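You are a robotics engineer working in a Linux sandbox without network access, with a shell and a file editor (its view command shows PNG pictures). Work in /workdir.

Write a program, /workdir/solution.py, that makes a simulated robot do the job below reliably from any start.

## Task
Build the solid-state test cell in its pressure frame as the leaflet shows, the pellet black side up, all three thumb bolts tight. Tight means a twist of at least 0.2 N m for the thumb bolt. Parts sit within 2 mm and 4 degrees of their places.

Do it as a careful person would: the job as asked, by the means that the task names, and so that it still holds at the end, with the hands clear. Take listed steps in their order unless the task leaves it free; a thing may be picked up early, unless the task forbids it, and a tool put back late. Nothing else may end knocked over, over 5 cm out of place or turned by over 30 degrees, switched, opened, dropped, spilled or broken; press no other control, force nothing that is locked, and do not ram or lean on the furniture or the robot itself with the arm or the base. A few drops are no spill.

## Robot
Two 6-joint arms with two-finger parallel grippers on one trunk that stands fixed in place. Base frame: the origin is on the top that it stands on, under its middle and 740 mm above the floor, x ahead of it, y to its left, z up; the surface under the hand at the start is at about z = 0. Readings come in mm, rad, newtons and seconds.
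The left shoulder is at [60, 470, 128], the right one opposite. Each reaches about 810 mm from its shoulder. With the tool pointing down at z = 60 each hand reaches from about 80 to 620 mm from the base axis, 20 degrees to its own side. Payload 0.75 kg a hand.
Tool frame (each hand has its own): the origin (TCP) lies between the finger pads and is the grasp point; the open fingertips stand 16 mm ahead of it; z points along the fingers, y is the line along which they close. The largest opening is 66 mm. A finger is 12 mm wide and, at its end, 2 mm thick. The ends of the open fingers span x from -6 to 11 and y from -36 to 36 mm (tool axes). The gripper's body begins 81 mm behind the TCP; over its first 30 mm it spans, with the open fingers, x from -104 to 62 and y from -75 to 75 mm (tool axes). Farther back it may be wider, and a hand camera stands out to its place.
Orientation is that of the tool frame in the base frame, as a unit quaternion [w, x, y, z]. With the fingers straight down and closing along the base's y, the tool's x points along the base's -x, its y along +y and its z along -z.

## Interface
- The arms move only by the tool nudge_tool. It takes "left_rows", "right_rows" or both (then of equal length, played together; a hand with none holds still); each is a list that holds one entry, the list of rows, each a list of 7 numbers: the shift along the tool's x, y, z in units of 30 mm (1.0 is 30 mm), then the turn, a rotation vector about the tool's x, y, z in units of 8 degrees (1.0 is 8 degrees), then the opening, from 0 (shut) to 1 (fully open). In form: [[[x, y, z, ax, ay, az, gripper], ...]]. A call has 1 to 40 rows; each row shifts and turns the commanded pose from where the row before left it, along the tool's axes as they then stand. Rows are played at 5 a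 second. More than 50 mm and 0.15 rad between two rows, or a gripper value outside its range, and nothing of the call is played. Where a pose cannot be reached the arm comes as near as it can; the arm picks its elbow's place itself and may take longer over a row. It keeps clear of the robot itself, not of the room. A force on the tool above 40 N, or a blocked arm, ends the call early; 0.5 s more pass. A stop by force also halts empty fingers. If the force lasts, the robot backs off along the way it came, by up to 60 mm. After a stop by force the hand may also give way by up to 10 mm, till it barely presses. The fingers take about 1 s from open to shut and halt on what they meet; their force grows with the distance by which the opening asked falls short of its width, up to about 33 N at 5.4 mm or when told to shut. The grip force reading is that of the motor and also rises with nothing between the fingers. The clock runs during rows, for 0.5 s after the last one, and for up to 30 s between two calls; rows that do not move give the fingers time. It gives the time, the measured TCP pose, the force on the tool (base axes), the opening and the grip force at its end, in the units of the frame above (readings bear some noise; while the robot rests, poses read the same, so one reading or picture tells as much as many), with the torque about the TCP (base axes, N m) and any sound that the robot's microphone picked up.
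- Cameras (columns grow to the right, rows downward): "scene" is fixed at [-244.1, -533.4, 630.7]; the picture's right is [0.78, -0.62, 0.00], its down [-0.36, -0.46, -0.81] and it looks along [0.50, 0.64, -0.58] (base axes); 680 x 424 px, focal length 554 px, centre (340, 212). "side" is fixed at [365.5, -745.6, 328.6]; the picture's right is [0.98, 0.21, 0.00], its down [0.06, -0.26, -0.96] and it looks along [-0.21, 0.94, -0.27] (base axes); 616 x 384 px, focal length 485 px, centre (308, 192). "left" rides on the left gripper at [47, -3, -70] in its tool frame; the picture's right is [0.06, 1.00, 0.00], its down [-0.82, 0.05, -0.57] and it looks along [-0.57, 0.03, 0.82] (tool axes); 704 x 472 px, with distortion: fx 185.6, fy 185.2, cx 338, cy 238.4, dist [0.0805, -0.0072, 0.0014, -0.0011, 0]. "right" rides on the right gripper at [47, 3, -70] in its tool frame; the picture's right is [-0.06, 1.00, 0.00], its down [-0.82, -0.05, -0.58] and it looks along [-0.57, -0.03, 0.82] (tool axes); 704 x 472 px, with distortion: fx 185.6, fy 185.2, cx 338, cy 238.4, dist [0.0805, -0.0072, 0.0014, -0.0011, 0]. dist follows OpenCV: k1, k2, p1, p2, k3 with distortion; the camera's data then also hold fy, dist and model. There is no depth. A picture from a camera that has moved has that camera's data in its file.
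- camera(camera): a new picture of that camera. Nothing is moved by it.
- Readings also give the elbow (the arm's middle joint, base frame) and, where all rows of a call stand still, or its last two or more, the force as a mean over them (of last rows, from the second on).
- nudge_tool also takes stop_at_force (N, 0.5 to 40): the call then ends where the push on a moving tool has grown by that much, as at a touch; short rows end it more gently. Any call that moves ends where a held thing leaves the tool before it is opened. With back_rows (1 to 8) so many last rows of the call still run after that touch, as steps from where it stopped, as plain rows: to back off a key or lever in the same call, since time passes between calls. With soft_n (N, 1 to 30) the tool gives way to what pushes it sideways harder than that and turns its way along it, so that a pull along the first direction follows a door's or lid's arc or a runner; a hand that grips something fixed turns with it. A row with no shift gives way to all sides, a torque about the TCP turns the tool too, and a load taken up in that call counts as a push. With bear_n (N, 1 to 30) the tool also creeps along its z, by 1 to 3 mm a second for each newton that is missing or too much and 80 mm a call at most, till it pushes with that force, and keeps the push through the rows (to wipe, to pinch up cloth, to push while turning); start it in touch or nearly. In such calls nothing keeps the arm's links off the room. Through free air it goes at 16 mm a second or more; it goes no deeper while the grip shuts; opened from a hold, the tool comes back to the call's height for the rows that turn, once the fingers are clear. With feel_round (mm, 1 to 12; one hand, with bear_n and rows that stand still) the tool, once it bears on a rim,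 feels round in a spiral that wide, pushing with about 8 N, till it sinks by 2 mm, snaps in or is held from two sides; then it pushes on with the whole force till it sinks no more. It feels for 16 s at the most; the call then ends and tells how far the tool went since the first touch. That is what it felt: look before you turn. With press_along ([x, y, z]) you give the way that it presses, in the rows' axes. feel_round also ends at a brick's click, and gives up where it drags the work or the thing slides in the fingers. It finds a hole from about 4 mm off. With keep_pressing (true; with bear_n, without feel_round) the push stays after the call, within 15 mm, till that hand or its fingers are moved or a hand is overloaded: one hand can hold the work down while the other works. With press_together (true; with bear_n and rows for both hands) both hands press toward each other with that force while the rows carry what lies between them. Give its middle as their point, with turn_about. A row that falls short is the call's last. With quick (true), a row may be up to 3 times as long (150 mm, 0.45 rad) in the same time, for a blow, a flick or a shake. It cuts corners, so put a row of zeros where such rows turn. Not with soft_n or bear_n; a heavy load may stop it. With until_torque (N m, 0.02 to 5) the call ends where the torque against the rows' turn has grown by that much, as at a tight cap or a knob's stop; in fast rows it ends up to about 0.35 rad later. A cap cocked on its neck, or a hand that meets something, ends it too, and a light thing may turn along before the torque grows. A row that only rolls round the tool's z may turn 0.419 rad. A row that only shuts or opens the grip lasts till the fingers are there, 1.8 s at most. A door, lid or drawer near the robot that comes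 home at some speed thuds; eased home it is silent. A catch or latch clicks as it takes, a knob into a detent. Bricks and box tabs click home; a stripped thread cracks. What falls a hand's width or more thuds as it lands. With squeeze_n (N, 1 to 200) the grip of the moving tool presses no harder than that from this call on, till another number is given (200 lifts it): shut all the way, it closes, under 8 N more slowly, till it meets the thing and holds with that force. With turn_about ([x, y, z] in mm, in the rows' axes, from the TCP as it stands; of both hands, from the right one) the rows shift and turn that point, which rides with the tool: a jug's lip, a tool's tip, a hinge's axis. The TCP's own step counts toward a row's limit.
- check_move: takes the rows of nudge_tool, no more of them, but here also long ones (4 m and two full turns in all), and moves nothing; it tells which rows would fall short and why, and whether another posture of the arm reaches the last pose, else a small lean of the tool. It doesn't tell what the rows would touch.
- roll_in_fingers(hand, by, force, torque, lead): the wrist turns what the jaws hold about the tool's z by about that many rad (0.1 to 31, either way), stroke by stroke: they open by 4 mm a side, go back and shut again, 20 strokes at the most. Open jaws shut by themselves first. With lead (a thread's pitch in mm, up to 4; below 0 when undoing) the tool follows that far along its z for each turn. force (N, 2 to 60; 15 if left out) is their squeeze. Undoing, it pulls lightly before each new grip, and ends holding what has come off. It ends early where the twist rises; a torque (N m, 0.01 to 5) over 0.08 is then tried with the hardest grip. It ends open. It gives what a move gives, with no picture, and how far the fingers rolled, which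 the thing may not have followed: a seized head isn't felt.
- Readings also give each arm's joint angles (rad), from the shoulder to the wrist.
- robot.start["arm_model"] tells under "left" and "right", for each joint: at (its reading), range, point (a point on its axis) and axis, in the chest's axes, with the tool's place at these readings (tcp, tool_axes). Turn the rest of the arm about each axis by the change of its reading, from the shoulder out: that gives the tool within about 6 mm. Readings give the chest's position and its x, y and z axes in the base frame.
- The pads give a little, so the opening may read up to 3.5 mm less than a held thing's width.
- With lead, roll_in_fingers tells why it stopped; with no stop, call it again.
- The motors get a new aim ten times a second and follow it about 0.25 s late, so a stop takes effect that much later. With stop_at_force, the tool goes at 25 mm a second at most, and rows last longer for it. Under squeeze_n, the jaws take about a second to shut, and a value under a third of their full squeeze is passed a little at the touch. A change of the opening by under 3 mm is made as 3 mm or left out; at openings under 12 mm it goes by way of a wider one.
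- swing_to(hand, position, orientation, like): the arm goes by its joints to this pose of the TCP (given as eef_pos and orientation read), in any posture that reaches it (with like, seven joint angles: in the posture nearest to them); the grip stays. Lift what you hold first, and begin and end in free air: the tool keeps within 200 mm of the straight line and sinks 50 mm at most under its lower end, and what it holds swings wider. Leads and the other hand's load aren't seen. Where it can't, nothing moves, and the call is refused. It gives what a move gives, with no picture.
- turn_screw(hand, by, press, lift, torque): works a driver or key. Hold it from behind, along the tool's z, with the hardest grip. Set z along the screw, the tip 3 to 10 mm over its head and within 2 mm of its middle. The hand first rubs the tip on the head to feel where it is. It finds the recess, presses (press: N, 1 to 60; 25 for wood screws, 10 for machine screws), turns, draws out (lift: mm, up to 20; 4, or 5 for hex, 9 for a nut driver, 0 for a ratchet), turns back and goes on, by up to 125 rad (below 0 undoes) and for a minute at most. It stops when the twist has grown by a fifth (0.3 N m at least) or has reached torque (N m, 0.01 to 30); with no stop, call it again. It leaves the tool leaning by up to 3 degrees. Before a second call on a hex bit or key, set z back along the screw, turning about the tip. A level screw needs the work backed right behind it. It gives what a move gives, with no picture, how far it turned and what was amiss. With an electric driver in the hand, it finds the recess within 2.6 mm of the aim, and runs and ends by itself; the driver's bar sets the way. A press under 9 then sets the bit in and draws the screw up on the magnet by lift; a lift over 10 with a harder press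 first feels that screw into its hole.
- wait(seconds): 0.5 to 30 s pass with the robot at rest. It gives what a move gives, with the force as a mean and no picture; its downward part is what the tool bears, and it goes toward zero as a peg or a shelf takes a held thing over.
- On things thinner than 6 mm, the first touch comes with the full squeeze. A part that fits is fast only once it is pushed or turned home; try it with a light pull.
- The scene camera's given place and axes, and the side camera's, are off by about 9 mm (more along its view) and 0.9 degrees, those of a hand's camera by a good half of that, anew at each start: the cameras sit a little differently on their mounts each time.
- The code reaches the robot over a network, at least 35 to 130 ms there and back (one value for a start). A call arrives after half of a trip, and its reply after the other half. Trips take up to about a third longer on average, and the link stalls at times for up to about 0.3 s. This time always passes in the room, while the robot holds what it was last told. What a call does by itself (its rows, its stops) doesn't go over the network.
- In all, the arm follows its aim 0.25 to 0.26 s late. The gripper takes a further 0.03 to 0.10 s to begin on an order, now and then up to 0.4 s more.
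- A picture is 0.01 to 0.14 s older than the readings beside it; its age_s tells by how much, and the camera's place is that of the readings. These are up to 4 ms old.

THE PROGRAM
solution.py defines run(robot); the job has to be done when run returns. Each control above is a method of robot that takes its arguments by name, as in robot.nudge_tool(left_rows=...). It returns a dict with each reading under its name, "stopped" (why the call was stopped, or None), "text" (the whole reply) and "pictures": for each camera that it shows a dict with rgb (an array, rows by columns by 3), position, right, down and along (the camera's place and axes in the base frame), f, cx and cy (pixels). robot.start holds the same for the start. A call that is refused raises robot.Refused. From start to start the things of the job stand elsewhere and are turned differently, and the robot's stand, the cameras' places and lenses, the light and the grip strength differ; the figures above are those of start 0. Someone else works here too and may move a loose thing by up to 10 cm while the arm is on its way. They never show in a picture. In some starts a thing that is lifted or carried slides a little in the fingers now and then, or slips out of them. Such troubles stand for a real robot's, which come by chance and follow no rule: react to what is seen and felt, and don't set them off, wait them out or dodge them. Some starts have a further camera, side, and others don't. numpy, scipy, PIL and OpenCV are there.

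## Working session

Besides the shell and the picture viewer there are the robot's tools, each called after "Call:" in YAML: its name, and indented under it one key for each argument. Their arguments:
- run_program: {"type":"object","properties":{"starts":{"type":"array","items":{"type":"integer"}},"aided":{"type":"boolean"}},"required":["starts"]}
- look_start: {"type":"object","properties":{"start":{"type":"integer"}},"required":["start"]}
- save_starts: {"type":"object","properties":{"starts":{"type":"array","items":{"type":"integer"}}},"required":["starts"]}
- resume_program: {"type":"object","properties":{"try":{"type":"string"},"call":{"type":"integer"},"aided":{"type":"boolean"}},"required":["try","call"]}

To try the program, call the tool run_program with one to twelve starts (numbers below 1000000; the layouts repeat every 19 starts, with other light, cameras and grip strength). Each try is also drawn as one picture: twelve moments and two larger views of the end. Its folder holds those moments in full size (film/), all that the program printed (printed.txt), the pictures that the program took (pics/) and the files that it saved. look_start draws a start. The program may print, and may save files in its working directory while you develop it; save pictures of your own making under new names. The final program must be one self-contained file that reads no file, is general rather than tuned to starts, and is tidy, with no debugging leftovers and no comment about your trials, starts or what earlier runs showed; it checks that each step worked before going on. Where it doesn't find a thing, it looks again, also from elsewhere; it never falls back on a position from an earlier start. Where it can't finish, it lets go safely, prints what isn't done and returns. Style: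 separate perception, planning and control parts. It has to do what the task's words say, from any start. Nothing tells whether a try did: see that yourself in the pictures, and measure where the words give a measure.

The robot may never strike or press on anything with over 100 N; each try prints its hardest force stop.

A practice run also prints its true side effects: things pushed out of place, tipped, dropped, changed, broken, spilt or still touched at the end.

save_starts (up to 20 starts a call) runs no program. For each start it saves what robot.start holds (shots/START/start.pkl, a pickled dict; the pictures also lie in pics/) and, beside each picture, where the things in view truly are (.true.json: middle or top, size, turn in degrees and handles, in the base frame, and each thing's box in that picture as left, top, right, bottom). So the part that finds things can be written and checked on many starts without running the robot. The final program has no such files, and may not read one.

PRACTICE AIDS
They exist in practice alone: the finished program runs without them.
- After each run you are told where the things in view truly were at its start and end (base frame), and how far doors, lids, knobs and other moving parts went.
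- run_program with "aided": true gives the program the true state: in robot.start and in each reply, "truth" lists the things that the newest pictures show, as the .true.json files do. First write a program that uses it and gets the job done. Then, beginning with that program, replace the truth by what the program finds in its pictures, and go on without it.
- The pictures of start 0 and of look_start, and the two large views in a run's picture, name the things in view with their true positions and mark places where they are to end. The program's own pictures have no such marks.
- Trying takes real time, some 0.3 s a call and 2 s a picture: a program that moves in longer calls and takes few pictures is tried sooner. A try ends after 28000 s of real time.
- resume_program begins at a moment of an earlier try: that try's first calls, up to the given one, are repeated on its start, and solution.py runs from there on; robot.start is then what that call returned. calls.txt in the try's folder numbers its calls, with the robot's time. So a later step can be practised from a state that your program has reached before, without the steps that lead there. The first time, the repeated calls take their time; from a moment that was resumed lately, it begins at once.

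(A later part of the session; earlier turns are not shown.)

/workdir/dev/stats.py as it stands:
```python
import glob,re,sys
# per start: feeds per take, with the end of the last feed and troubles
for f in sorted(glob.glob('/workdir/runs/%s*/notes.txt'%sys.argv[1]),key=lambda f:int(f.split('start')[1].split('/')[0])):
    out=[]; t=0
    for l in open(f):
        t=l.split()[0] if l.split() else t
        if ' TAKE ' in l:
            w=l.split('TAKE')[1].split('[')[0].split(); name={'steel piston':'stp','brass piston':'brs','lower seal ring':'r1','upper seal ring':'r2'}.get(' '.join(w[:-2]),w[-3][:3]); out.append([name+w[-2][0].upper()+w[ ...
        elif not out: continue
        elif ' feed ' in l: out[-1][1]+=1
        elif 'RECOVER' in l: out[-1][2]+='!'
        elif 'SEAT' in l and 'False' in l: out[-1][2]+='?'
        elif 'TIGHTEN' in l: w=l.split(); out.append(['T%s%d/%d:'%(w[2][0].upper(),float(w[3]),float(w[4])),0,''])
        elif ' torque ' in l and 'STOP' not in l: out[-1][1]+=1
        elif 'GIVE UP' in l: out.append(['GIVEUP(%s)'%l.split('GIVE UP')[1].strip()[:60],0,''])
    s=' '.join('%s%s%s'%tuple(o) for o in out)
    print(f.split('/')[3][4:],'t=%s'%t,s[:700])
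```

Call:
run_program:
  starts: [101,129,95,98,125,126,124,104,99,103,111,131]

```text
start 101: the program ran to its end; ended at 1682 s after 1209 calls; force stops 0; side effects: none; picture: runs/029_start101/film.png
truly, at the start (base frame, mm): pressure frame base middle [234.0, -20.0, 11.0], turned -87.0 degrees; white insulator cup middle [220.0, 207.0, 7.0], turned 11.0 degrees; steel piston middle [85.0, 259.0, 19.0], turned -145.0 degrees; seal ring middle [376.0, 165.0, 24.0], turned -99.0 degrees; cell body middle [85.0, 99.0, 19.0], turned 150.0 degrees; steel jacket middle [302.0, 305.0, 12.0], turned 92.0 degrees; cell pellet middle [383.0, 208.0, 25.0], turned -99.0 degrees; seal ring middle [369.0, 119.0, 24.0], turned -99.0 degrees; brass piston middle [169.0, 357.0, 12.0], turned 152.0 degrees; black insulator cap middle [497.0, -279.0, 7.0], turned -156.0 degrees; pressure plate middle [44.0, -202.0, 14.0], turned 51.0 degrees; spacer sleeve middle [313.0, -158.0, 54.0], turned -110.0 degrees; spacer sleeve middle [296.0, -206.0, 54.0], turned -110.0 degrees; spacer sleeve middle [278.0, -255.0, 54.0], turned -110.0 degrees; thumb bolt middle [357.0, -174.0, 63.0], turned -110.0 degrees; thumb bolt middle [341.0, -224.0, 63.0], turned -110.0 degrees
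truly, at the end (base frame, mm): pressure frame base middle [234.0, -20.0, 11.0], turned -87.0 degrees; white insulator cup middle [234.0, -20.0, 24.0], turned -7.0 degrees; steel piston middle [234.0, -20.0, 46.0], turned -64.0 degrees; cell body middle [234.0, -20.0, 61.0], turned -134.0 degrees; steel jacket middle [234.0, -20.0, 60.0], turned 47.0 degrees; brass piston middle [234.0, -20.0, 83.0], turned 125.0 degrees; black insulator cap middle [234.0, -20.0, 98.0], turned -140.0 degrees; pressure plate middle [245.0, -20.0, 115.0], turned -87.0 degrees; spacer sleeve middle [214.0, -60.0, 61.0], turned -20.0 degrees; spacer sleeve middle [279.0, -18.0, 61.0], turned -93.0 degrees; spacer sleeve middle [210.0, 17.0, 61.0], turned -2.0 degrees; thumb bolt middle [210.0, 17.0, 69.0], turned -1.0 degrees; thumb bolt middle [214.0, -61.0, 69.0], turned 40.0 degrees; thumb bolt middle [279.0, -18.0, 69.0], turned 38.0 degrees; notepad middle [518.0, -550.0, 4.0], turned -95.0 degrees; bolt holder middle [318.0, -214.0, 15.0], turned -110.0 degrees
trouble: forced drop
trouble: the right arm was stopped: stopped in row 6 (right hand): the held thing left the tool; the commanded pose is now the measured one

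start 129: the program ran to its end; ended at 1893 s after 1329 calls; force stops 0; side effects: none; picture: runs/029_start129/film.png
truly, at the start (base frame, mm): pressure frame base middle [233.0, 55.0, 11.0], turned -92.0 degrees; white insulator cup middle [90.0, 127.0, 7.0], turned 110.0 degrees; steel piston middle [-44.0, 178.0, 19.0], turned -55.0 degrees; seal ring middle [281.0, 216.0, 24.0], turned -100.0 degrees; cell body middle [143.0, 209.0, 19.0], turned 129.0 degrees; steel jacket middle [406.0, 243.0, 12.0], turned 83.0 degrees; cell pellet middle [289.0, 259.0, 25.0], turned -100.0 degrees; seal ring middle [273.0, 170.0, 24.0], turned -100.0 degrees; brass piston middle [166.0, 346.0, 12.0], turned 132.0 degrees; black insulator cap middle [161.0, -77.0, 7.0], turned 58.0 degrees; pressure plate middle [71.0, -237.0, 14.0], turned 52.0 degrees; spacer sleeve middle [215.0, -211.0, 54.0], turned -72.0 degrees; spacer sleeve middle [231.0, -260.0, 54.0], turned -72.0 degrees; spacer sleeve middle [247.0, -310.0, 54.0], turned -72.0 degrees; thumb bolt middle [259.0, -197.0, 63.0], turned -72.0 degrees; thumb bolt middle [277.0, -247.0, 63.0], turned -72.0 degrees
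truly, at the end (base frame, mm): pressure frame base middle [233.0, 55.0, 11.0], turned -92.0 degrees; white insulator cup middle [232.0, 54.0, 24.0], turned 52.0 degrees; steel piston middle [232.0, 55.0, 46.0], turned -128.0 degrees; seal ring middle [232.0, 55.0, 80.0], turned -116.0 degrees; cell body middle [232.0, 55.0, 61.0], turned 57.0 degrees; steel jacket middle [232.0, 55.0, 60.0], turned 55.0 degrees; seal ring middle [232.0, 55.0, 41.0], turned -97.0 degrees; brass piston middle [232.0, 55.0, 83.0], turned 125.0 degrees; black insulator cap middle [232.0, 55.0, 98.0], turned 17.0 degrees; pressure plate middle [227.0, 64.0, 115.0], turned 28.0 degrees; spacer sleeve middle [209.0, 16.0, 61.0], turned -31.0 degrees; spacer sleeve middle [278.0, 53.0, 61.0], turned -99.0 degrees; spacer sleeve middle [211.0, 94.0, 61.0], turned 4.0 degrees; thumb bolt middle [209.0, 16.0, 69.0], turned 75.0 degrees; thumb bolt middle [277.0, 53.0, 69.0], turned 44.0 degrees; thumb bolt middle [211.0, 94.0, 69.0], turned 92.0 degrees
trouble: the cell body is not where it was
trouble: forced drop

start 95: the program ran to its end; ended at 2068 s after 1465 calls; force stops 0; side effects: none; picture: runs/029_start95/film.png
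truly, at the start (base frame, mm): pressure frame base middle [244.0, 105.0, 11.0], turned 1.0 degrees; white insulator cup middle [195.0, 322.0, 7.0], turned -180.0 degrees; steel piston middle [198.0, 261.0, 19.0], turned 146.0 degrees; seal ring middle [324.0, 256.0, 24.0], turned -91.0 degrees; cell body middle [-4.0, 295.0, 19.0], turned 170.0 degrees; steel jacket middle [136.0, -28.0, 12.0], turned 67.0 degrees; cell pellet middle [325.0, 300.0, 25.0], turned -91.0 degrees; seal ring middle [323.0, 210.0, 24.0], turned -91.0 degrees; brass piston middle [318.0, 545.0, 12.0], turned -144.0 degrees; black insulator cap middle [391.0, -222.0, 7.0], turned -67.0 degrees; pressure plate middle [111.0, -152.0, 14.0], turned -51.0 degrees; spacer sleeve middle [252.0, -25.0, 54.0], turned -87.0 degrees; spacer sleeve middle [255.0, -77.0, 54.0], turned -87.0 degrees; spacer sleeve middle [258.0, -129.0, 54.0], turned -87.0 degrees; thumb bolt middle [299.0, -23.0, 63.0], turned -87.0 degrees; thumb bolt middle [304.0, -76.0, 63.0], turned -87.0 degrees
truly, at the end (base frame, mm): pressure frame base middle [244.0, 104.0, 11.0], turned -1.0 degrees; white insulator cup middle [244.0, 104.0, 24.0], turned -150.0 degrees; steel piston middle [244.0, 104.0, 46.0], turned 175.0 degrees; seal ring middle [244.0, 104.0, 80.0], turned -106.0 degrees; cell body middle [244.0, 104.0, 61.0], turned 173.0 degrees; steel jacket middle [244.0, 104.0, 60.0], turned -7.0 degrees; seal ring middle [244.0, 104.0, 41.0], turned -74.0 degrees; brass piston middle [244.0, 104.0, 83.0], turned 141.0 degrees; black insulator cap middle [245.0, 104.0, 98.0], turned -24.0 degrees; pressure plate middle [254.0, 98.0, 115.0], turned -121.0 degrees; spacer sleeve middle [245.0, 149.0, 61.0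], turned -134.0 degrees; spacer sleeve middle [205.0, 82.0, 61.0], turned -177.0 degrees; spacer sleeve middle [283.0, 81.0, 61.0], turned 167.0 degrees; thumb bolt middle [245.0, 149.0, 69.0], turned 31.0 degrees; thumb bolt middle [205.0, 82.0, 69.0], turned 38.0 degrees; thumb bolt middle [283.0, 81.0, 69.0], turned 16.0 degrees
trouble: the spacer sleeve is not where it was
trouble: the spacer sleeve is not where it was

start 98: the program ran to its end; ended at 1506 s after 1050 calls; force stops 0; side effects: none; picture: runs/029_start98/film.png
truly, at the start (base frame, mm): pressure frame base middle [225.0, 6.0, 11.0], turned 49.0 degrees; white insulator cup middle [320.0, 415.0, 7.0], turned -26.0 degrees; steel piston middle [211.0, 314.0, 19.0], turned -75.0 degrees; seal ring middle [363.0, 198.0, 24.0], turned -99.0 degrees; cell body middle [195.0, 160.0, 19.0], turned 62.0 degrees; steel jacket middle [362.0, 51.0, 12.0], turned -13.0 degrees; cell pellet middle [370.0, 242.0, 25.0], turned -99.0 degrees; seal ring middle [355.0, 153.0, 24.0], turned -99.0 degrees; brass piston middle [526.0, 305.0, 12.0], turned 107.0 degrees; black insulator cap middle [358.0, -66.0, 7.0], turned -93.0 degrees; pressure plate middle [69.0, -268.0, 14.0], turned 82.0 degrees; spacer sleeve middle [272.0, -136.0, 54.0], turned -113.0 degrees; spacer sleeve middle [252.0, -184.0, 54.0], turned -113.0 degrees; spacer sleeve middle [231.0, -232.0, 54.0], turned -113.0 degrees; thumb bolt middle [315.0, -155.0, 63.0], turned -113.0 degrees; thumb bolt middle [296.0, -204.0, 63.0], turned -113.0 degrees
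truly, at the end (base frame, mm): pressure frame base middle [225.0, 6.0, 11.0], turned 49.0 degrees; white insulator cup middle [225.0, 5.0, 24.0], turned -52.0 degrees; steel piston middle [225.0, 5.0, 46.0], turned -97.0 degrees; seal ring middle [362.0, 199.0, 24.0], turned -100.0 degrees; cell body middle [195.0, 160.0, 19.0], turned 62.0 degrees; steel jacket middle [362.0, 51.0, 12.0], turned -13.0 degrees; cell pellet middle [370.0, 242.0, 25.0], turned -100.0 degrees; seal ring middle [223.0, 16.0, 50.0], turned -162.0 degrees; brass piston middle [526.0, 305.0, 12.0], turned 107.0 degrees; black insulator cap middle [358.0, -66.0, 7.0], turned -93.0 degrees; pressure plate middle [69.0, -268.0, 14.0], turned 82.0 degrees; spacer sleeve middle [272.0, -136.0, 54.0], turned -113.0 degrees; spacer sleeve middle [252.0, -184.0, 54.0], turned -113.0 degrees; spacer sleeve middle [231.0, -232.0, 54.0], turned -113.0 degrees; thumb bolt middle [315.0, -155.0, 63.0], turned -113.0 degrees; thumb bolt middle [296.0, -204.0, 63.0], turned -113.0 degrees
trouble: the lower seal ring is not where it was
trouble: the lower seal ring is not where it was
trouble: the left arm was stopped: stopped (left hand): the held thing left the tool; the commanded pose is now the measured one
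trouble: the lower seal ring is not where it was
trouble: the lower seal ring can't be found
trouble: the lower seal ring is not where it was
trouble: the lower seal ring can't be found
trouble: the left arm was stopped: stopped (left hand): the held thing left the tool; the commanded pose is now the measured one
trouble: the lower seal ring can't be found
Stopped because the lower seal ring can't be found. Not done: fit the lower seal ring, fit the cell body, fit the steel jacket, fit the pellet, fit the upper seal ring, fit the brass piston, fit the black cap, fit the spacer sleeve, fit the spacer sleeve, fit the spacer sleeve, fit the pressure plate, fit the thumb bolt, fit the thumb bolt, fit the thumb bolt, tighten a thumb bolt, tighten a thumb bolt, tighten a thumb bolt.

start 125: the program ran to its end; ended at 1055 s after 802 calls; force stops 0; side effects: none; picture: runs/029_start125/film.png
truly, at the start (base frame, mm): pressure frame base middle [177.0, -76.0, 11.0], turned -170.0 degrees; white insulator cup middle [46.0, 242.0, 7.0], turned 150.0 degrees; steel piston middle [330.0, 239.0, 19.0], turned 158.0 degrees; seal ring middle [200.0, 114.0, 24.0], turned -90.0 degrees; cell body middle [229.0, 313.0, 19.0], turned -124.0 degrees; steel jacket middle [-66.0, 168.0, 12.0], turned 12.0 degrees; cell pellet middle [200.0, 158.0, 25.0], turned -90.0 degrees; seal ring middle [200.0, 68.0, 24.0], turned -90.0 degrees; brass piston middle [104.0, 138.0, 12.0], turned 173.0 degrees; black insulator cap middle [87.0, 44.0, 7.0], turned 110.0 degrees; pressure plate middle [-37.0, -327.0, 14.0], turned 175.0 degrees; spacer sleeve middle [161.0, -227.0, 54.0], turned -112.0 degrees; spacer sleeve middle [141.0, -275.0, 54.0], turned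 -112.0 degrees; spacer sleeve middle [122.0, -323.0, 54.0], turned -112.0 degrees; thumb bolt middle [204.0, -245.0, 63.0], turned -112.0 degrees; thumb bolt middle [186.0, -295.0, 63.0], turned -112.0 degrees
truly, at the end (base frame, mm): pressure frame base middle [177.0, -76.0, 11.0], turned -170.0 degrees; white insulator cup middle [177.0, -76.0, 24.0], turned -152.0 degrees; steel piston middle [177.0, -76.0, 46.0], turned -155.0 degrees; seal ring middle [176.0, -76.0, 80.0], turned 15.0 degrees; cell body middle [176.0, -76.0, 61.0], turned -84.0 degrees; steel jacket middle [176.0, -76.0, 60.0], turned 96.0 degrees; cell pellet middle [176.0, -76.0, 68.0], turned 2.0 degrees; seal ring middle [177.0, -76.0, 41.0], turned -149.0 degrees; brass piston middle [176.0, -76.0, 83.0], turned -156.0 degrees; black insulator cap middle [176.0, -76.0, 98.0], turned 126.0 degrees; pressure plate middle [-37.0, -327.0, 14.0], turned 175.0 degrees; spacer sleeve middle [135.0, -60.0, 61.0], turned 129.0 degrees; spacer sleeve middle [211.0, -47.0, 61.0], turned -172.0 degrees; spacer sleeve middle [185.0, -120.0, 61.0], turned -142.0 degrees; thumb bolt middle [204.0, -245.0, 63.0], turned -112.0 degrees; thumb bolt middle [186.0, -295.0, 63.0], turned -112.0 degrees
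trouble: the cell body is not where it was
trouble: the right arm was stopped: out of reach
trouble: the right arm was stopped: out of reach
trouble: the right arm was stopped: out of reach
trouble: the right arm was stopped: out of reach
trouble: the right arm was stopped: out of reach
trouble: the right arm was stopped: out of reach
trouble: the right arm was stopped: out of reach
trouble: the right arm was stopped: out of reach
trouble: the right arm was stopped: out of reach
Stopped because the right arm was stopped: out of reach. Not done: fit the pressure plate, fit the thumb bolt, fit the thumb bolt, fit the thumb bolt, tighten a thumb bolt, tighten a thumb bolt, tighten a thumb bolt.

start 126: the program ran to its end; ended at 1916 s after 1376 calls; force stops 0; side effects: none; picture: runs/029_start126/film.png
truly, at the start (base frame, mm): pressure frame base middle [140.0, 78.0, 11.0], turned 23.0 degrees; white insulator cup middle [-18.0, 104.0, 7.0], turned 158.0 degrees; steel piston middle [94.0, -92.0, 19.0], turned 114.0 degrees; seal ring middle [276.0, 244.0, 24.0], turned -93.0 degrees; cell body middle [188.0, 426.0, 19.0], turned 0.0 degrees; steel jacket middle [221.0, -58.0, 12.0], turned 16.0 degrees; cell pellet middle [279.0, 288.0, 25.0], turned -93.0 degrees; seal ring middle [274.0, 198.0, 24.0], turned -93.0 degrees; brass piston middle [139.0, 333.0, 12.0], turned 53.0 degrees; black insulator cap middle [335.0, -318.0, 7.0], turned 1.0 degrees; pressure plate middle [176.0, -219.0, 14.0], turned 32.0 degrees; spacer sleeve middle [303.0, -43.0, 54.0], turned -89.0 degrees; spacer sleeve middle [305.0, -95.0, 54.0], turned -89.0 degrees; spacer sleeve middle [306.0, -147.0, 54.0], turned -89.0 degrees; thumb bolt middle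 [350.0, -43.0, 63.0], turned -89.0 degrees; thumb bolt middle [353.0, -96.0, 63.0], turned -89.0 degrees
truly, at the end (base frame, mm): pressure frame base middle [140.0, 79.0, 11.0], turned 23.0 degrees; white insulator cup middle [140.0, 79.0, 24.0], turned -168.0 degrees; steel piston middle [140.0, 78.0, 46.0], turned 113.0 degrees; seal ring middle [140.0, 78.0, 80.0], turned -50.0 degrees; cell body middle [140.0, 78.0, 61.0], turned 12.0 degrees; steel jacket middle [140.0, 78.0, 60.0], turned -45.0 degrees; seal ring middle [139.0, 79.0, 41.0], turned -63.0 degrees; brass piston middle [140.0, 79.0, 83.0], turned 102.0 degrees; black insulator cap middle [140.0, 79.0, 98.0], turned -43.0 degrees; pressure plate middle [151.0, 77.0, 115.0], turned -97.0 degrees; spacer sleeve middle [123.0, 120.0, 61.0], turned -148.0 degrees; spacer sleeve middle [113.0, 43.0, 61.0], turned 168.0 degrees; spacer sleeve middle [185.0, 73.0, 61.0], turned -2.0 degrees; thumb bolt middle [123.0, 120.0, 69.0], turned -43.0 degrees; thumb bolt middle [113.0, 43.0, 69.0], turned -60.0 degrees; thumb bolt middle [185.0, 73.0, 69.0], turned 59.0 degrees
trouble: the cell body is not where it was

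start 124: the program ran to its end; ended at 1650 s after 1152 calls; force stops 0; side effects: none; picture: runs/029_start124/film.png
truly, at the start (base frame, mm): pressure frame base middle [341.0, -12.0, 11.0], turned -113.0 degrees; white insulator cup middle [148.0, -66.0, 7.0], turned -15.0 degrees; steel piston middle [237.0, 168.0, 19.0], turned -168.0 degrees; seal ring middle [350.0, 179.0, 24.0], turned -90.0 degrees; cell body middle [91.0, -5.0, 19.0], turned -93.0 degrees; steel jacket middle [196.0, 56.0, 12.0], turned 65.0 degrees; cell pellet middle [350.0, 223.0, 25.0], turned -90.0 degrees; seal ring middle [350.0, 133.0, 24.0], turned -90.0 degrees; brass piston middle [500.0, 212.0, 12.0], turned 117.0 degrees; black insulator cap middle [80.0, -137.0, 7.0], turned 74.0 degrees; pressure plate middle [201.0, -359.0, 14.0], turned -100.0 degrees; spacer sleeve middle [324.0, -224.0, 54.0], turned -67.0 degrees; spacer sleeve middle [344.0, -271.0, 54.0], turned -67.0 degrees; spacer sleeve middle [365.0, -319.0, 54.0], turned -67.0 degrees; thumb bolt middle [367.0, -205.0, 63.0], turned -67.0 degrees; thumb bolt middle [389.0, -253.0, 63.0], turned -67.0 degrees
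truly, at the end (base frame, mm): pressure frame base middle [341.0, -13.0, 11.0], turned -114.0 degrees; white insulator cup middle [340.0, -13.0, 24.0], turned 30.0 degrees; steel piston middle [340.0, -13.0, 46.0], turned 165.0 degrees; seal ring middle [340.0, -13.0, 80.0], turned -107.0 degrees; cell body middle [340.0, -13.0, 61.0], turned -109.0 degrees; steel jacket middle [340.0, -13.0, 60.0], turned 50.0 degrees; cell pellet middle [340.0, -12.0, 68.0], turned -107.0 degrees; seal ring middle [340.0, -13.0, 41.0], turned -102.0 degrees; brass piston middle [341.0, -13.0, 83.0], turned 161.0 degrees; pressure plate middle [351.0, -18.0, 115.0], turned -114.0 degrees; spacer sleeve middle [336.0, 31.0, 61.0], turned -22.0 degrees; spacer sleeve middle [305.0, -40.0, 61.0], turned -40.0 degrees; spacer sleeve middle [382.0, -31.0, 61.0], turned -97.0 degrees; thumb bolt middle [382.0, -31.0, 69.0], turned 6.0 degrees; thumb bolt middle [336.0, 32.0, 69.0], turned -159.0 degrees; thumb bolt middle [304.0, -40.0, 69.0], turned 68.0 degrees
trouble: the steel piston is not where it was

start 104: the program ran to its end; ended at 1480 s after 920 calls; force stops 0; side effects: none; picture: runs/029_start104/film.png
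truly, at the start (base frame, mm): pressure frame base middle [154.0, -108.0, 11.0], turned -153.0 degrees; white insulator cup middle [-72.0, -84.0, 7.0], turned -56.0 degrees; steel piston middle [-20.0, 182.0, 19.0], turned -12.0 degrees; seal ring middle [271.0, 113.0, 24.0], turned -123.0 degrees; cell body middle [112.0, 31.0, 19.0], turned 114.0 degrees; steel jacket middle [292.0, -43.0, 12.0], turned -162.0 degrees; cell pellet middle [295.0, 150.0, 25.0], turned -123.0 degrees; seal ring middle [246.0, 74.0, 24.0], turned -123.0 degrees; brass piston middle [466.0, 100.0, 12.0], turned 166.0 degrees; black insulator cap middle [357.0, -233.0, 7.0], turned 158.0 degrees; pressure plate middle [4.0, -306.0, 14.0], turned -52.0 degrees; spacer sleeve middle [254.0, -355.0, 54.0], turned -102.0 degrees; spacer sleeve middle [244.0, -406.0, 54.0], turned -102.0 degrees; spacer sleeve middle [233.0, -457.0, 54.0], turned -102.0 degrees; thumb bolt middle [300.0, -365.0, 63.0], turned -102.0 degrees; thumb bolt middle [291.0, -418.0, 63.0], turned -102.0 degrees
truly, at the end (base frame, mm): pressure frame base middle [154.0, -108.0, 11.0], turned -153.0 degrees; white insulator cup middle [154.0, -109.0, 24.0], turned -41.0 degrees; steel piston middle [154.0, -109.0, 46.0], turned 177.0 degrees; seal ring middle [272.0, 114.0, 24.0], turned -123.0 degrees; cell body middle [112.0, 31.0, 19.0], turned 114.0 degrees; steel jacket middle [292.0, -43.0, 12.0], turned -162.0 degrees; cell pellet middle [296.0, 151.0, 25.0], turned -123.0 degrees; seal ring middle [154.0, -109.0, 62.0], turned -54.0 degrees; brass piston middle [466.0, 100.0, 12.0], turned 166.0 degrees; black insulator cap middle [357.0, -233.0, 7.0], turned 158.0 degrees; pressure plate middle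 [4.0, -306.0, 14.0], turned -52.0 degrees; spacer sleeve middle [254.0, -355.0, 54.0], turned -112.0 degrees; spacer sleeve middle [244.0, -406.0, 54.0], turned -101.0 degrees; spacer sleeve middle [233.0, -457.0, 54.0], turned -101.0 degrees; thumb bolt middle [299.0, -365.0, 63.0], turned -101.0 degrees; thumb bolt middle [291.0, -417.0, 63.0], turned -101.0 degrees
trouble: the right arm was stopped: stopped (right hand): the held thing left the tool; the commanded pose is now the measured one
trouble: the lower seal ring can't be found
trouble: the lower seal ring is not where it was
trouble: the lower seal ring can't be found
trouble: the lower seal ring is not where it was
trouble: the lower seal ring can't be found
trouble: the lower seal ring is not where it was
trouble: the lower seal ring can't be found
trouble: the lower seal ring is not where it was
Stopped because the lower seal ring is not where it was. Not done: fit the lower seal ring, fit the cell body, fit the steel jacket, fit the pellet, fit the upper seal ring, fit the brass piston, fit the black cap, fit the spacer sleeve, fit the spacer sleeve, fit the spacer sleeve, fit the pressure plate, fit the thumb bolt, fit the thumb bolt, fit the thumb bolt, tighten a thumb bolt, tighten a thumb bolt, tighten a thumb bolt.

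start 99: the program ran to its end; ended at 1924 s after 1347 calls; force stops 0; side effects: none; picture: runs/029_start99/film.png
truly, at the start (base frame, mm): pressure frame base middle [210.0, -86.0, 11.0], turned 147.0 degrees; white insulator cup middle [186.0, 81.0, 7.0], turned -14.0 degrees; steel piston middle [192.0, 316.0, 19.0], turned -7.0 degrees; seal ring middle [273.0, 89.0, 24.0], turned -91.0 degrees; cell body middle [-49.0, 221.0, 19.0], turned 150.0 degrees; steel jacket middle [74.0, 168.0, 12.0], turned -168.0 degrees; cell pellet middle [274.0, 133.0, 25.0], turned -91.0 degrees; seal ring middle [272.0, 43.0, 24.0], turned -91.0 degrees; brass piston middle [159.0, 165.0, 12.0], turned -6.0 degrees; black insulator cap middle [410.0, -360.0, 7.0], turned 177.0 degrees; pressure plate middle [-74.0, -165.0, 14.0], turned -109.0 degrees; spacer sleeve middle [232.0, -226.0, 54.0], turned -99.0 degrees; spacer sleeve middle [224.0, -278.0, 54.0], turned -99.0 degrees; spacer sleeve middle [215.0, -329.0, 54.0], turned -99.0 degrees; thumb bolt middle [278.0, -234.0, 63.0], turned -99.0 degrees; thumb bolt middle [271.0, -287.0, 63.0], turned -99.0 degrees
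truly, at the end (base frame, mm): pressure frame base middle [210.0, -87.0, 11.0], turned 146.0 degrees; white insulator cup middle [210.0, -87.0, 24.0], turned -16.0 degrees; steel piston middle [209.0, -87.0, 46.0], turned -38.0 degrees; seal ring middle [209.0, -87.0, 80.0], turned -110.0 degrees; cell body middle [209.0, -87.0, 61.0], turned -110.0 degrees; steel jacket middle [209.0, -87.0, 60.0], turned -79.0 degrees; seal ring middle [209.0, -87.0, 41.0], turned -107.0 degrees; brass piston middle [210.0, -87.0, 83.0], turned -7.0 degrees; black insulator cap middle [210.0, -87.0, 98.0], turned -78.0 degrees; pressure plate middle [204.0, -96.0, 115.0], turned 146.0 degrees; spacer sleeve middle [185.0, -124.0, 61.0], turned -39.0 degrees; spacer sleeve middle [255.0, -89.0, 61.0], turned -85.0 degrees; spacer sleeve middle [190.0, -46.0, 61.0], turned -12.0 degrees; thumb bolt middle [190.0, -46.0, 69.0], turned 34.0 degrees; thumb bolt middle [185.0, -124.0, 69.0], turned -6.0 degrees; thumb bolt middle [255.0, -89.0, 69.0], turned 37.0 degrees
trouble: no clear way for the right arm

start 103: the program ran to its end; ended at 1878 s after 1329 calls; force stops 0; side effects: none; picture: runs/029_start103/film.png
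truly, at the start (base frame, mm): pressure frame base middle [146.0, 86.0, 11.0], turned -75.0 degrees; white insulator cup middle [160.0, 229.0, 7.0], turned 72.0 degrees; steel piston middle [10.0, 266.0, 19.0], turned -155.0 degrees; seal ring middle [307.0, 248.0, 24.0], turned -100.0 degrees; cell body middle [347.0, 135.0, 19.0], turned -3.0 degrees; steel jacket middle [187.0, -59.0, 12.0], turned 45.0 degrees; cell pellet middle [314.0, 291.0, 25.0], turned -100.0 degrees; seal ring middle [299.0, 202.0, 24.0], turned -100.0 degrees; brass piston middle [217.0, 360.0, 12.0], turned -55.0 degrees; black insulator cap middle [248.0, -319.0, 7.0], turned -162.0 degrees; pressure plate middle [134.0, -254.0, 14.0], turned 46.0 degrees; spacer sleeve middle [315.0, -76.0, 54.0], turned -90.0 degrees; spacer sleeve middle [315.0, -128.0, 54.0], turned -90.0 degrees; spacer sleeve middle [315.0, -180.0, 54.0], turned -90.0 degrees; thumb bolt middle [361.0, -77.0, 63.0], turned -90.0 degrees; thumb bolt middle [363.0, -129.0, 63.0], turned -90.0 degrees
truly, at the end (base frame, mm): pressure frame base middle [146.0, 86.0, 11.0], turned -75.0 degrees; white insulator cup middle [146.0, 86.0, 24.0], turned 132.0 degrees; steel piston middle [145.0, 86.0, 46.0], turned -77.0 degrees; cell body middle [145.0, 86.0, 61.0], turned 44.0 degrees; steel jacket middle [145.0, 85.0, 60.0], turned 1.0 degrees; brass piston middle [145.0, 86.0, 83.0], turned -40.0 degrees; black insulator cap middle [145.0, 85.0, 98.0], turned 153.0 degrees; pressure plate middle [157.0, 88.0, 115.0], turned -76.0 degrees; spacer sleeve middle [114.0, 118.0, 61.0], turned 107.0 degrees; spacer sleeve middle [134.0, 42.0, 61.0], turned -18.0 degrees; spacer sleeve middle [190.0, 97.0, 61.0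], turned -17.0 degrees; thumb bolt middle [114.0, 118.0, 69.0], turned -43.0 degrees; thumb bolt middle [189.0, 97.0, 69.0], turned 73.0 degrees; thumb bolt middle [134.0, 42.0, 69.0], turned 118.0 degrees; notepad middle [468.0, -500.0, 4.0], turned -95.0 degrees; cell parts board middle [310.0, 269.0, 13.0], turned -100.0 degrees

start 111: the program ran to its end; ended at 1656 s after 1177 calls; force stops 0; side effects: none; picture: runs/029_start111/film.png
truly, at the start (base frame, mm): pressure frame base middle [262.0, 109.0, 11.0], turned -61.0 degrees; white insulator cup middle [334.0, 270.0, 7.0], turned -84.0 degrees; steel piston middle [246.0, 250.0, 19.0], turned -103.0 degrees; seal ring middle [406.0, 235.0, 24.0], turned -88.0 degrees; cell body middle [181.0, 277.0, 19.0], turned -125.0 degrees; steel jacket middle [111.0, 49.0, 12.0], turned 99.0 degrees; cell pellet middle [404.0, 279.0, 25.0], turned -88.0 degrees; seal ring middle [408.0, 189.0, 24.0], turned -88.0 degrees; brass piston middle [405.0, 397.0, 12.0], turned 85.0 degrees; black insulator cap middle [303.0, -245.0, 7.0], turned -87.0 degrees; pressure plate middle [253.0, -94.0, 14.0], turned 176.0 degrees; spacer sleeve middle [400.0, -106.0, 54.0], turned -93.0 degrees; spacer sleeve middle [397.0, -158.0, 54.0], turned -93.0 degrees; spacer sleeve middle [394.0, -210.0, 54.0], turned -93.0 degrees; thumb bolt middle [446.0, -110.0, 63.0], turned -93.0 degrees; thumb bolt middle [445.0, -162.0, 63.0], turned -93.0 degrees
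truly, at the end (base frame, mm): pressure frame base middle [262.0, 109.0, 11.0], turned -61.0 degrees; white insulator cup middle [262.0, 109.0, 24.0], turned -129.0 degrees; steel piston middle [262.0, 110.0, 46.0], turned -117.0 degrees; seal ring middle [262.0, 110.0, 80.0], turned -117.0 degrees; cell body middle [262.0, 110.0, 61.0], turned -123.0 degrees; steel jacket middle [263.0, 110.0, 60.0], turned -153.0 degrees; seal ring middle [262.0, 110.0, 41.0], turned -100.0 degrees; brass piston middle [263.0, 110.0, 83.0], turned 40.0 degrees; black insulator cap middle [263.0, 109.0, 98.0], turned -57.0 degrees; pressure plate middle [262.0, 98.0, 115.0], turned 179.0 degrees; spacer sleeve middle [224.0, 132.0, 61.0], turned -92.0 degrees; spacer sleeve middle [301.0, 131.0, 61.0], turned -153.0 degrees; spacer sleeve middle [262.0, 64.0, 61.0], turned -50.0 degrees; thumb bolt middle [301.0, 131.0, 69.0], turned -35.0 degrees; thumb bolt middle [262.0, 64.0, 69.0], turned 39.0 degrees; thumb bolt middle [223.0, 132.0, 69.0], turned 70.0 degrees

start 131: the program ran to its end; ended at 1926 s after 1427 calls; force stops 0; side effects: none; picture: runs/029_start131/film.png
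truly, at the start (base frame, mm): pressure frame base middle [159.0, -12.0, 11.0], turned -71.0 degrees; white insulator cup middle [112.0, 173.0, 7.0], turned 66.0 degrees; steel piston middle [293.0, -1.0, 19.0], turned 160.0 degrees; seal ring middle [265.0, 234.0, 24.0], turned -81.0 degrees; cell body middle [92.0, 331.0, 19.0], turned -36.0 degrees; steel jacket middle [174.0, 131.0, 12.0], turned -1.0 degrees; cell pellet middle [258.0, 277.0, 25.0], turned -81.0 degrees; seal ring middle [272.0, 188.0, 24.0], turned -81.0 degrees; brass piston middle [287.0, 60.0, 12.0], turned 107.0 degrees; black insulator cap middle [319.0, -74.0, 7.0], turned -110.0 degrees; pressure plate middle [-27.0, -166.0, 14.0], turned -87.0 degrees; spacer sleeve middle [182.0, -165.0, 54.0], turned -73.0 degrees; spacer sleeve middle [198.0, -215.0, 54.0], turned -73.0 degrees; spacer sleeve middle [213.0, -264.0, 54.0], turned -73.0 degrees; thumb bolt middle [227.0, -152.0, 63.0], turned -73.0 degrees; thumb bolt middle [245.0, -202.0, 63.0], turned -73.0 degrees
truly, at the end (base frame, mm): pressure frame base middle [159.0, -12.0, 11.0], turned -71.0 degrees; white insulator cup middle [159.0, -12.0, 24.0], turned 74.0 degrees; steel piston middle [159.0, -13.0, 46.0], turned 106.0 degrees; seal ring middle [159.0, -13.0, 80.0], turned 177.0 degrees; cell body middle [159.0, -13.0, 61.0], turned 27.0 degrees; steel jacket middle [159.0, -13.0, 60.0], turned 76.0 degrees; cell pellet middle [159.0, -13.0, 68.0], turned -57.0 degrees; seal ring middle [159.0, -13.0, 41.0], turned -1.0 degrees; brass piston middle [159.0, -12.0, 83.0], turned -164.0 degrees; black insulator cap middle [159.0, -12.0, 98.0], turned 69.0 degrees; pressure plate middle [170.0, -8.0, 115.0], turned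 -71.0 degrees; spacer sleeve middle [150.0, -56.0, 61.0], turned -12.0 degrees; spacer sleeve middle [202.0, 3.0, 61.0], turned -60.0 degrees; spacer sleeve middle [125.0, 18.0, 61.0], turned 93.0 degrees; thumb bolt middle [202.0, 3.0, 69.0], turned 66.0 degrees; thumb bolt middle [150.0, -56.0, 69.0], turned -29.0 degrees
```

```bash
cd /workdir; python3 dev/stats.py 029; grep -n -A45 "TAKE lower seal" runs/029_start98/notes.txt | cut -c1-330 | head -120
```

```text
start95 t=2068 cupL0:1 stpL0:1 r1L0:1 bodL40:0 bodL-16:1 jacR16:1 pelL0:1 r2L0:1 brsL0:1 capR16:1 sleL0:1 sleL12:1 sleR20:0! sleR20:0 plaR20:1 plaL0:0 sleL0:0! sleL-90:0 sleL58:0 sleL0:1 plaL0:1 bolL4:1 bolL16:1 bolR30:1 TL0/180:1 TL0/180:1 TL0/180:1
start98 t=1505 cupL0:1 stpL0:1 r1L0:0! r1L0:0! r1L0:4!? r1R0:0!! r1R0:0!! r1L0:1!? GIVEUP(the lower seal ring can't be found)0
start99 t=1924 cupL4:1 stpL8:1 r1R0:1 bodL50:0 bodL12:1 jacL16:1 pelL8:1 r2L8:1 brsL8:1 capR0:1 sleR40:1 sleR0:1 sleR0:1 sleR0:1 plaR54:0 plaR-12:0! plaR16:1 bolR0:1 bolR0:2 bolR0:1 TR0/180:1 TR0/180:1 TR0/180:1
start101 t=1681 cupL0:1 stpL12:1 r1L0:1 bodL25:1 jacL0:1 pelL0:1 r2L0:1 brsL-4:0! brsL-4:1 capR0:0! capR0:1 sleR0:1 sleR0:1 sleR0:1 plaR20:1 bolR8:1 bolR4:1 bolR0:1 TL0/180:1 TR0/180:1 TL0/180:1
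start103 t=1878 cupL-4:1 stpL30:0 stpL12:1 r1L-4:1 bodL-4:1 jacL-4:1 pelL-4:1 r2L-4:1 brsL-4:1 capR-12:1 sleL16:1 sleR16:1 sleR20:1 plaR-16:1 bolL25:1 bolR25:1 bolR16:1 TL15/90:1 TL0/180:1 TL15/90:1
start104 t=1480 sleR35:1 cupR58:0 cupR-12:1 stpL48:0 stpR-16:1 r1R4:0!?! r1R4:0!! r1R4:0!! r1R-4:0!! r1R-4:0 GIVEUP(the lower seal ring is not where it was)0
start111 t=1656 cupL0:1 stpL0:1 r1L0:1 bodL0:1 jacL16:1 pelL0:1 r2L0:1 brsL0:1 capR20:1 sleL35:1 sleL45:1 sleR8:1 plaL8:1 bolR35:1 bolL45:1 bolR25:1 TL0/180:1 TL0/180:1 TL0/180:1
start124 t=1650 cupR-4:1 stpL0:0! stpL0:1 r1L0:1 bodR-20:1 jacR0:1 pelL4:1 r2L0:1 brsL4:1 capR16:1 sleR8:1 sleR0:1 sleR0:1 plaR0:1 bolR25:1 bolR16:1 bolR4:1 TR0/180:1 TL0/180:1 TR0/180:1
start125 t=1055 cupL20:1 stpL-4:1 r1R4:1 bodL-4:0! bodL-4:1 jacL65:0 jacL12:1 pelL-4:1 r2L-4:1 brsL12:2 capL-20:1 sleR0:1 sleR-12:1 sleR0:1 plaR54:0! plaR54:0! plaR54:0! plaR54:0! plaR54:0! plaR54:0! plaR54:0! plaR54:0! plaR54:0 GIVEUP(the right arm was stopped: out of reach)0
start126 t=1915 cupL58:0 cupL-12:1 stpR-20:1 r1L-8:1 bodL-20:0! bodL-8:2 jacL-8:1 pelL-8:1 r2L-8:1 brsL-12:1 capR-20:1 sleL20:1 sleL20:1 sleR12:1 plaR-20:1 bolL16:1 bolL30:1 bolR25:1 TL15/90:1 TL30/90:1 TL0/180:1
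start129 t=1892 cupL-16:1 stpL58:0 stpL-12:1 r1L0:1 bodL0:0! bodL-12:1 jacL0:1 pelL0:1 r2L0:1 brsL-4:0! brsL-4:1 capR4:1 sleR30:1 sleR8:1 sleR0:1 plaR12:1 bolR30:1 bolR25:2 bolR8:1 TL0/180:1 TL0/180:2 TL0/180:2
start131 t=1926 cupL-16:1 stpR-8:1 r1L-16:1 bodL-16:1 jacL-16:1 pelL0:0 pelR12:1 r2L16:7 brsR8:1 capR-8:1 sleR-20:1 sleR0:1 sleR12:1 plaR58:0 plaR-12:1 bolR20:1 bolR4:1 bolR-4:1 TR0/180:1 TR15/130:1 TR30/90:1
42: 271 TAKE lower seal ring left 0 [357.47, 151.43, 22.0] 0
43- 276   loose #49 [1.18, -0.71, 0.22] 0.96 65 [-0.34, 0.81, 0.47]
44- 286   floor 0.98 6.5
45- 288   loose #50 [-0.13, 0.69, 0.4] 0.88 65 
46- 291 STOP stopped in row 3 (left hand): the held thing left the tool; the commanded pose is now the measured one
47- 297 STOP stopped in row 4 (left hand): the held thing left the tool; the commanded pose is now the measured one
48- 302 STOP stopped in row 4 (left hand): the held thing left the tool; the commanded pose is now the measured one
49- 308 STOP stopped in row 4 (left hand): the held thing left the tool; the commanded pose is now the measured one
50- 311 STOP stopped in row 4 (left hand): the held thing left the tool; the commanded pose is now the measured one
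51- 314 STOP stopped in row 4 (left hand): the held thing left the tool; the commanded pose is now the measured one
52- 315   loose #51 [-1.14, 0.21, 0.19] 0.91 52 
53- 315 RECOVER the lower seal ring is not where it was
54- 335   search 98 14.0 0.99 [368.09, 219.24, 0.0]
55- 335 found lower seal ring [356.14, 151.5, 22.0] tilt 0.02 yaw -99.36 middle [356.14, 151.5, 24.0] near [357.39, 151.61, 22.0]
56: 335 TAKE lower seal ring left 0 [356.14, 151.5, 22.0] 0
57- 342   loose #55 [1.01, -0.24, 0.2] 0.94 65 [-0.42, 0.89, 0.53]
58- 352   floor 1.34 10.6
59- 354   loose #56 [-0.03, 0.43, 0.21] 0.9 65 
60- 359 STOP stopped in row 5 (left hand): the held thing left the tool; the commanded pose is now the measured one
61- 363 STOP stopped in row 6 (left hand): the held thing left the tool; the commanded pose is now the measured one
62- 371 STOP stopped in row 6 (left hand): the held thing left the tool; the commanded pose is now the measured one
63- 376 STOP stopped in row 6 (left hand): the held thing left the tool; the commanded pose is now the measured one
64- 380 STOP stopped in row 5 (left hand): the held thing left the tool; the commanded pose is now the measured one
65- 392 STOP stopped in row 5 (left hand): the held thing left the tool; the commanded pose is now the measured one
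66- 393   loose #57 [0.38, -0.22, 0.2] 0.79 51 
67- 393 RECOVER the lower seal ring is not where it was
68- 411   search 98 14.0 0.98 [367.8, 219.51, 0.0]
69- 411 found lower seal ring [356.22, 151.73, 22.0] tilt 0.03 yaw -99.36 middle [356.22, 151.73, 24.0] near [357.5, 151.48, 22.0]
70: 411 TAKE lower seal ring left 0 [356.22, 151.73, 22.0] 0
71- 416   loose #61 [1.45, 0.29, 0.25] 0.97 65 [-0.29, 0.89, 0.51]
72- 427   floor 1.3 4.9
73- 433   loose #62 [-0.14, 0.04, 0.18] 0.91 65 
74- 442 STOP stopped in row 5 (left hand): the held thing left the tool; the commanded pose is now the measured one
75- 447 STOP stopped in row 3 (left hand): the held thing left the tool; the commanded pose is now the measured one
76- 451   loose #63 [-0.25, -0.75, 0.26] 0.8 53 
77- 454   held #64 [0.32, 0.01, 1.57] [0.48, 11.34, -0.01] 0.68 52 z 57.29
78- 454   hold [2.9, 0.07, 17.05] 21.6 3.3
79- 460   held #65 [0.01, -0.01, 0.0] [0.05, -0.14, -0.01] 0.64 50 z 81.84
80- 460   base #65 [0.18, -0.23, 0.04, -0.02]
81- 460   fitted steel piston [0.07, 0.34, 26.9] 0.1 0.75 70
82- 477   feed 26.0 15 end -6.2(0.2,0.2)5N | 3.2(-1.4,-1.0)0 3.4(0.7,-0.7)0 2.0(0.3,0.4)1 4.3(0.5,-1.1)-0 2.5(0.2,-0.2)0 1.7(0.3,0.4)1 1.4(0.3,0.3)0 -1.6(-0.2,1.4)1 -3.9(-0.5,2.0)1 -4.3(0.3,-0.2)2 -5.7(-0.3,1.3)3 -5.9(0.0,1.1)2 -6.0(0.3,0.3)4 -6.2(0.2,0.2)5 -6.2(0.2,0.2)5
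83- 477   held #66 [-0.42, -0.09, 0.06] [-0.1, -10.57, 0.01] 0.74 21 z 58.82
84- 477   base #66 [0.09, 0.75, 0.36, 0.04]
85- 477   fitted steel piston [-0.73, -0.38, 27.31] 0.15 0.75 69
86- 496   feed 26.0 18 end -8.7(-0.5,0.1)5N | 4.3(-0.2,-0.1)-2 2.6(1.6,0.7)0 2.5(-0.1,0.5)0 2.7(-0.0,-0.1)-0 0.4(-0.1,0.1)0 -0.5(0.2,-0.6)1 -1.6(-0.2,0.3)0 -1.7(-0.9,0.1)0 -4.2(-0.6,1.9)1 -4.7(-0.2,0.6)1 -4.9(0.5,-0.4)1 -6.5(-0.7,0.8)2 -7.0(-0.6,0.6)1 -7.0(-0.5,0.4)0 -7.3(-0.3,-0.1)4 -8.6(-0.6,0.8)5 -8.7(-0.5,0.2)5 -8.7(-0.5,0.1
87- 496   held #67 [-0.79, 0.07, 1.16] [-0.04, 3.98, 0.0] 0.76 19 z 55.46
88- 496   base #67 [0.08, -0.36, 0.12, 0.05]
89- 496   fitted steel piston [-1.17, -0.94, 27.3] 0.27 0.68 79
90- 511   feed 26.0 14 end -10.3(0.1,0.6)6N | 1.7(-0.5,1.3)-1 2.5(-1.6,-0.4)0 2.6(-0.3,-0.2)0 -1.5(-0.4,0.9)0 -1.6(0.2,0.2)2 -1.8(-0.6,0.1)2 -5.7(-1.5,2.0)1 -8.3(-0.1,1.1)0 -9.4(0.0,0.8)2 -9.5(0.1,0.4)4 -9.5(0.1,0.4)4 -10.2(0.2,0.4)6 -10.2(0.2,0.4)4 -10.3(0.1,0.6)6
91- 511   held #68 [-0.41, 0.07, 0.03] [0.05, 0.02, -0.0] 0.76 13 z 54.78
92- 511   base #68 [0.07, -0.18, 0.25, -0.06]
93- 511   fitted steel piston [-0.87, -0.96, 27.49] 0.26 0.68 82
94- 534   feed 26.0 24 end -11.0(0.1,0.2)5N | -0.1(-0.2,-0.3)-2 2.3(-0.3,-0.5)-0 2.4(-0.3,-0.5)-1 2.4(-0.3,-0.5)0 2.4(-0.3,-0.5)-0 2.4(-0.3,-0.5)-0 2.3(-0.2,-0.8)1 2.5(-0.2,-0.7)1 2.4(-0.3,-0.4)-0 2.1(0.0,-0.4)1 -0.7(-0.1,2.0)1 -3.1(-0.2,1.5)1 -3.8(0.3,1.1)2 -3.8(-0.2,0.3)1 -5.2(-0.1,1.9)1 -6.7(0.4,2.0)0 -6.7(-0.2,0.9)-0 -7.3(-0
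95- 534   held #69 [-0.28, 0.11, -0.21] [-0.05, -0.03, 0.0] 0.81 19 z 54.47
96- 534   base #69 [-0.2, 0.17, 0.32, -0.05]
97- 534   fitted steel piston [-0.13, -0.05, 27.47] 0.24 0.65 64
98- 556 STOP stopped (left hand): the held thing left the tool; the commanded pose is now the measured one
99- 556 RECOVER the left arm was stopped: stopped (left hand): the held thing left the tool; the commanded pose is now the measured one
100- 574   base #72 [-0.38, 0.63, -0.17, -0.09]
101- 574   fitted steel piston [-0.17, 0.13, 26.93] 0.1 0.64 96
102- 574   fitted lower seal ring [-1.02, 3.51, 38.86] 0.1 0.44 40
103- 574   base #72 [-0.0, -0.54, -0.19, 0.11]
104- 574   fitted steel piston [-0.0, -1.39, 26.88] 0.07 0.84 112
105- 574   fitted lower seal ring [4.01, -0.81, 38.82] 0.02 0.52 36
106- 574   base #72 [0.07, -0.13, 0.33, -0.02]
107- 574   fitted steel piston [-0.02, -1.24, 27.38] 0.09 0.82 101
108- 574   fitted lower seal ring [0.65, 3.64, 39.41] 0.05 0.44 36
109- 574 SEAT lower seal ring False
110- 592   search 98 14.0 0.02 [373.35, 97.29, 0.0]
111- 592   search 11 4 0.0 [353.23, 62.04, 0.0]
112- 592   search 11 4 0.01 [218.13, -39.33, 21.0]
113- 592   search 11 4 0.01 [274.95, -139.97, 27.0]
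114- 592   search 11 4 0.0 [360.2, 156.6, 14.0]
115- 671   search 98 14.0 0.92 [368.01, 218.96, 0.0]
--
127: 758 TAKE lower seal ring right 0 [226.18, 11.23, 65.0] 0
128- 786   loose #108 [2.88, -8.87, -0.05] 0.35 65 [0.06, 0.13, -0.09]
129- 786 RECOVER the lower seal ring is not where it was
130- 804   search 11 4 0.01 [193.72, 32.23, 21.0]
131- 804   search 11 4 0.0 [356.42, 149.52, 14.0]
132- 890   search 11 4 0.02 [384.23, -447.93, 0.0]
133- 890   search 11 4 0.01 [194.32, 31.01, 21.0]
134- 890   search 11 4 0.0 [271.36, -123.41, 27.0]
135- 890   search 11 4 0.0 [378.52, 287.45, 14.0]
136- 973   search 11 4 0.02 [381.19, -445.81, 0.0]
137- 973   search 11 4 0.01 [194.32, 31.01, 21.0]
138- 973   search 11 4 0.0 [271.31, -123.41, 27.0]
139- 973   search 11 4 0.0 [378.25, 287.72, 14.0]
140- 973 RECOVER the lower seal ring can't be found
141: 992 TAKE lower seal ring right 0 [226.18, 11.23, 65.0] 0
142- 999   loose #144 [3.19, -7.83, -0.15] 0.4 65 [0.14, 0.11, -0.09]
143- 999 RECOVER the lower seal ring is not where it was
144-1019   search 11 4 0.01 [220.56, -40.79, 21.0]
145-1019   search 11 4 0.0 [337.41, 132.86, 14.0]
146-1104   search 11 4 0.02 [384.49, -446.17, 0.0]
147-1104   search 11 4 0.01 [194.29, 33.61, 21.0]
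148-1104   search 11 4 0.0 [271.37, -122.94, 27.0]
149-1104   search 11 4 0.0 [378.33, 287.21, 14.0]
150-1188   search 11 4 0.01 [384.33, -446.4, 0.0]
151-1188   search 11 4 0.01 [194.29, 33.61, 21.0]
152-1188   search 11 4 0.0 [271.37, -122.94, 27.0]
153-1188   search 11 4 0.0 [377.93, 287.74, 14.0]
154-1188 RECOVER the lower seal ring can't be found
155:1209 TAKE lower seal ring left 0 [226.18, 11.23, 65.0] 0
156-1219   loose #180 [1.14, -1.19, -0.22] 0.59 65 [-0.61, 0.86, 0.53]
157-1232   floor -6.2 1.4
158-1234   loose #181 [0.28, -2.6, 0.09] 0.72 44 
159-1237   loose #182 [0.2, -0.61, 0.11] 0.74 29 
160-1240   held #183 [0.27, 0.27, -0.2] [-0.28, -0.15, -0.0] 0.6 53 z 94.47
161-1240   hold [1.46, -0.06, 15.19] 21.6 3.5
162-1242   held #184 [0.02, 0.04, 0.01] [-0.03, -0.01, -0.0] 0.63 53 z 82.9
163-1242   base #184 [0.35, -0.28, 0.05, 0.07]
164-1242   fitted steel piston [-0.26, -1.09, 26.9] 0.07 0.73 80
165-1257   feed 26.0 16 end -4.6(-0.0,0.3)4N | 3.7(-0.0,1.6)2 2.5(0.1,1.6)1 1.0(0.1,2.1)-1 1.5(-0.0,0.6)-2 1.6(-0.0,0.5)-1 1.8(0.0,0.5)-0 1.9(0.2,0.6)-0 2.0(0.2,0.7)-1 1.6(0.5,-0.3)1 0.1(0.3,0.5)0 -1.4(0.1,0.9)-0 -2.5(0.4,0.3)1 -2.8(0.4,0.3)1 -4.1(0.1,0.2)1 -4.4(0.2,0.6)3 -4.6(-0.0,0.3)4
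166-1257   held #185 [-1.89, 0.5, -0.54] [0.32, -0.08, 0.0] 0.66 32 z 60.94
167-1257   base #185 [-0.03, 0.14, 0.28, -0.01]
168-1257   fitted steel piston [1.13, 0.92, 27.2] 0.15 0.68 70
169-1286 STOP stopped (left hand): the held thing left the tool; the commanded pose is now the measured one
170-1286 RECOVER the left arm was stopped: stopped (left hand): the held thing left the tool; the commanded pose is now the measured one
171-1304   base #188 [-0.14, 0.07, -0.06, -0.12]
```

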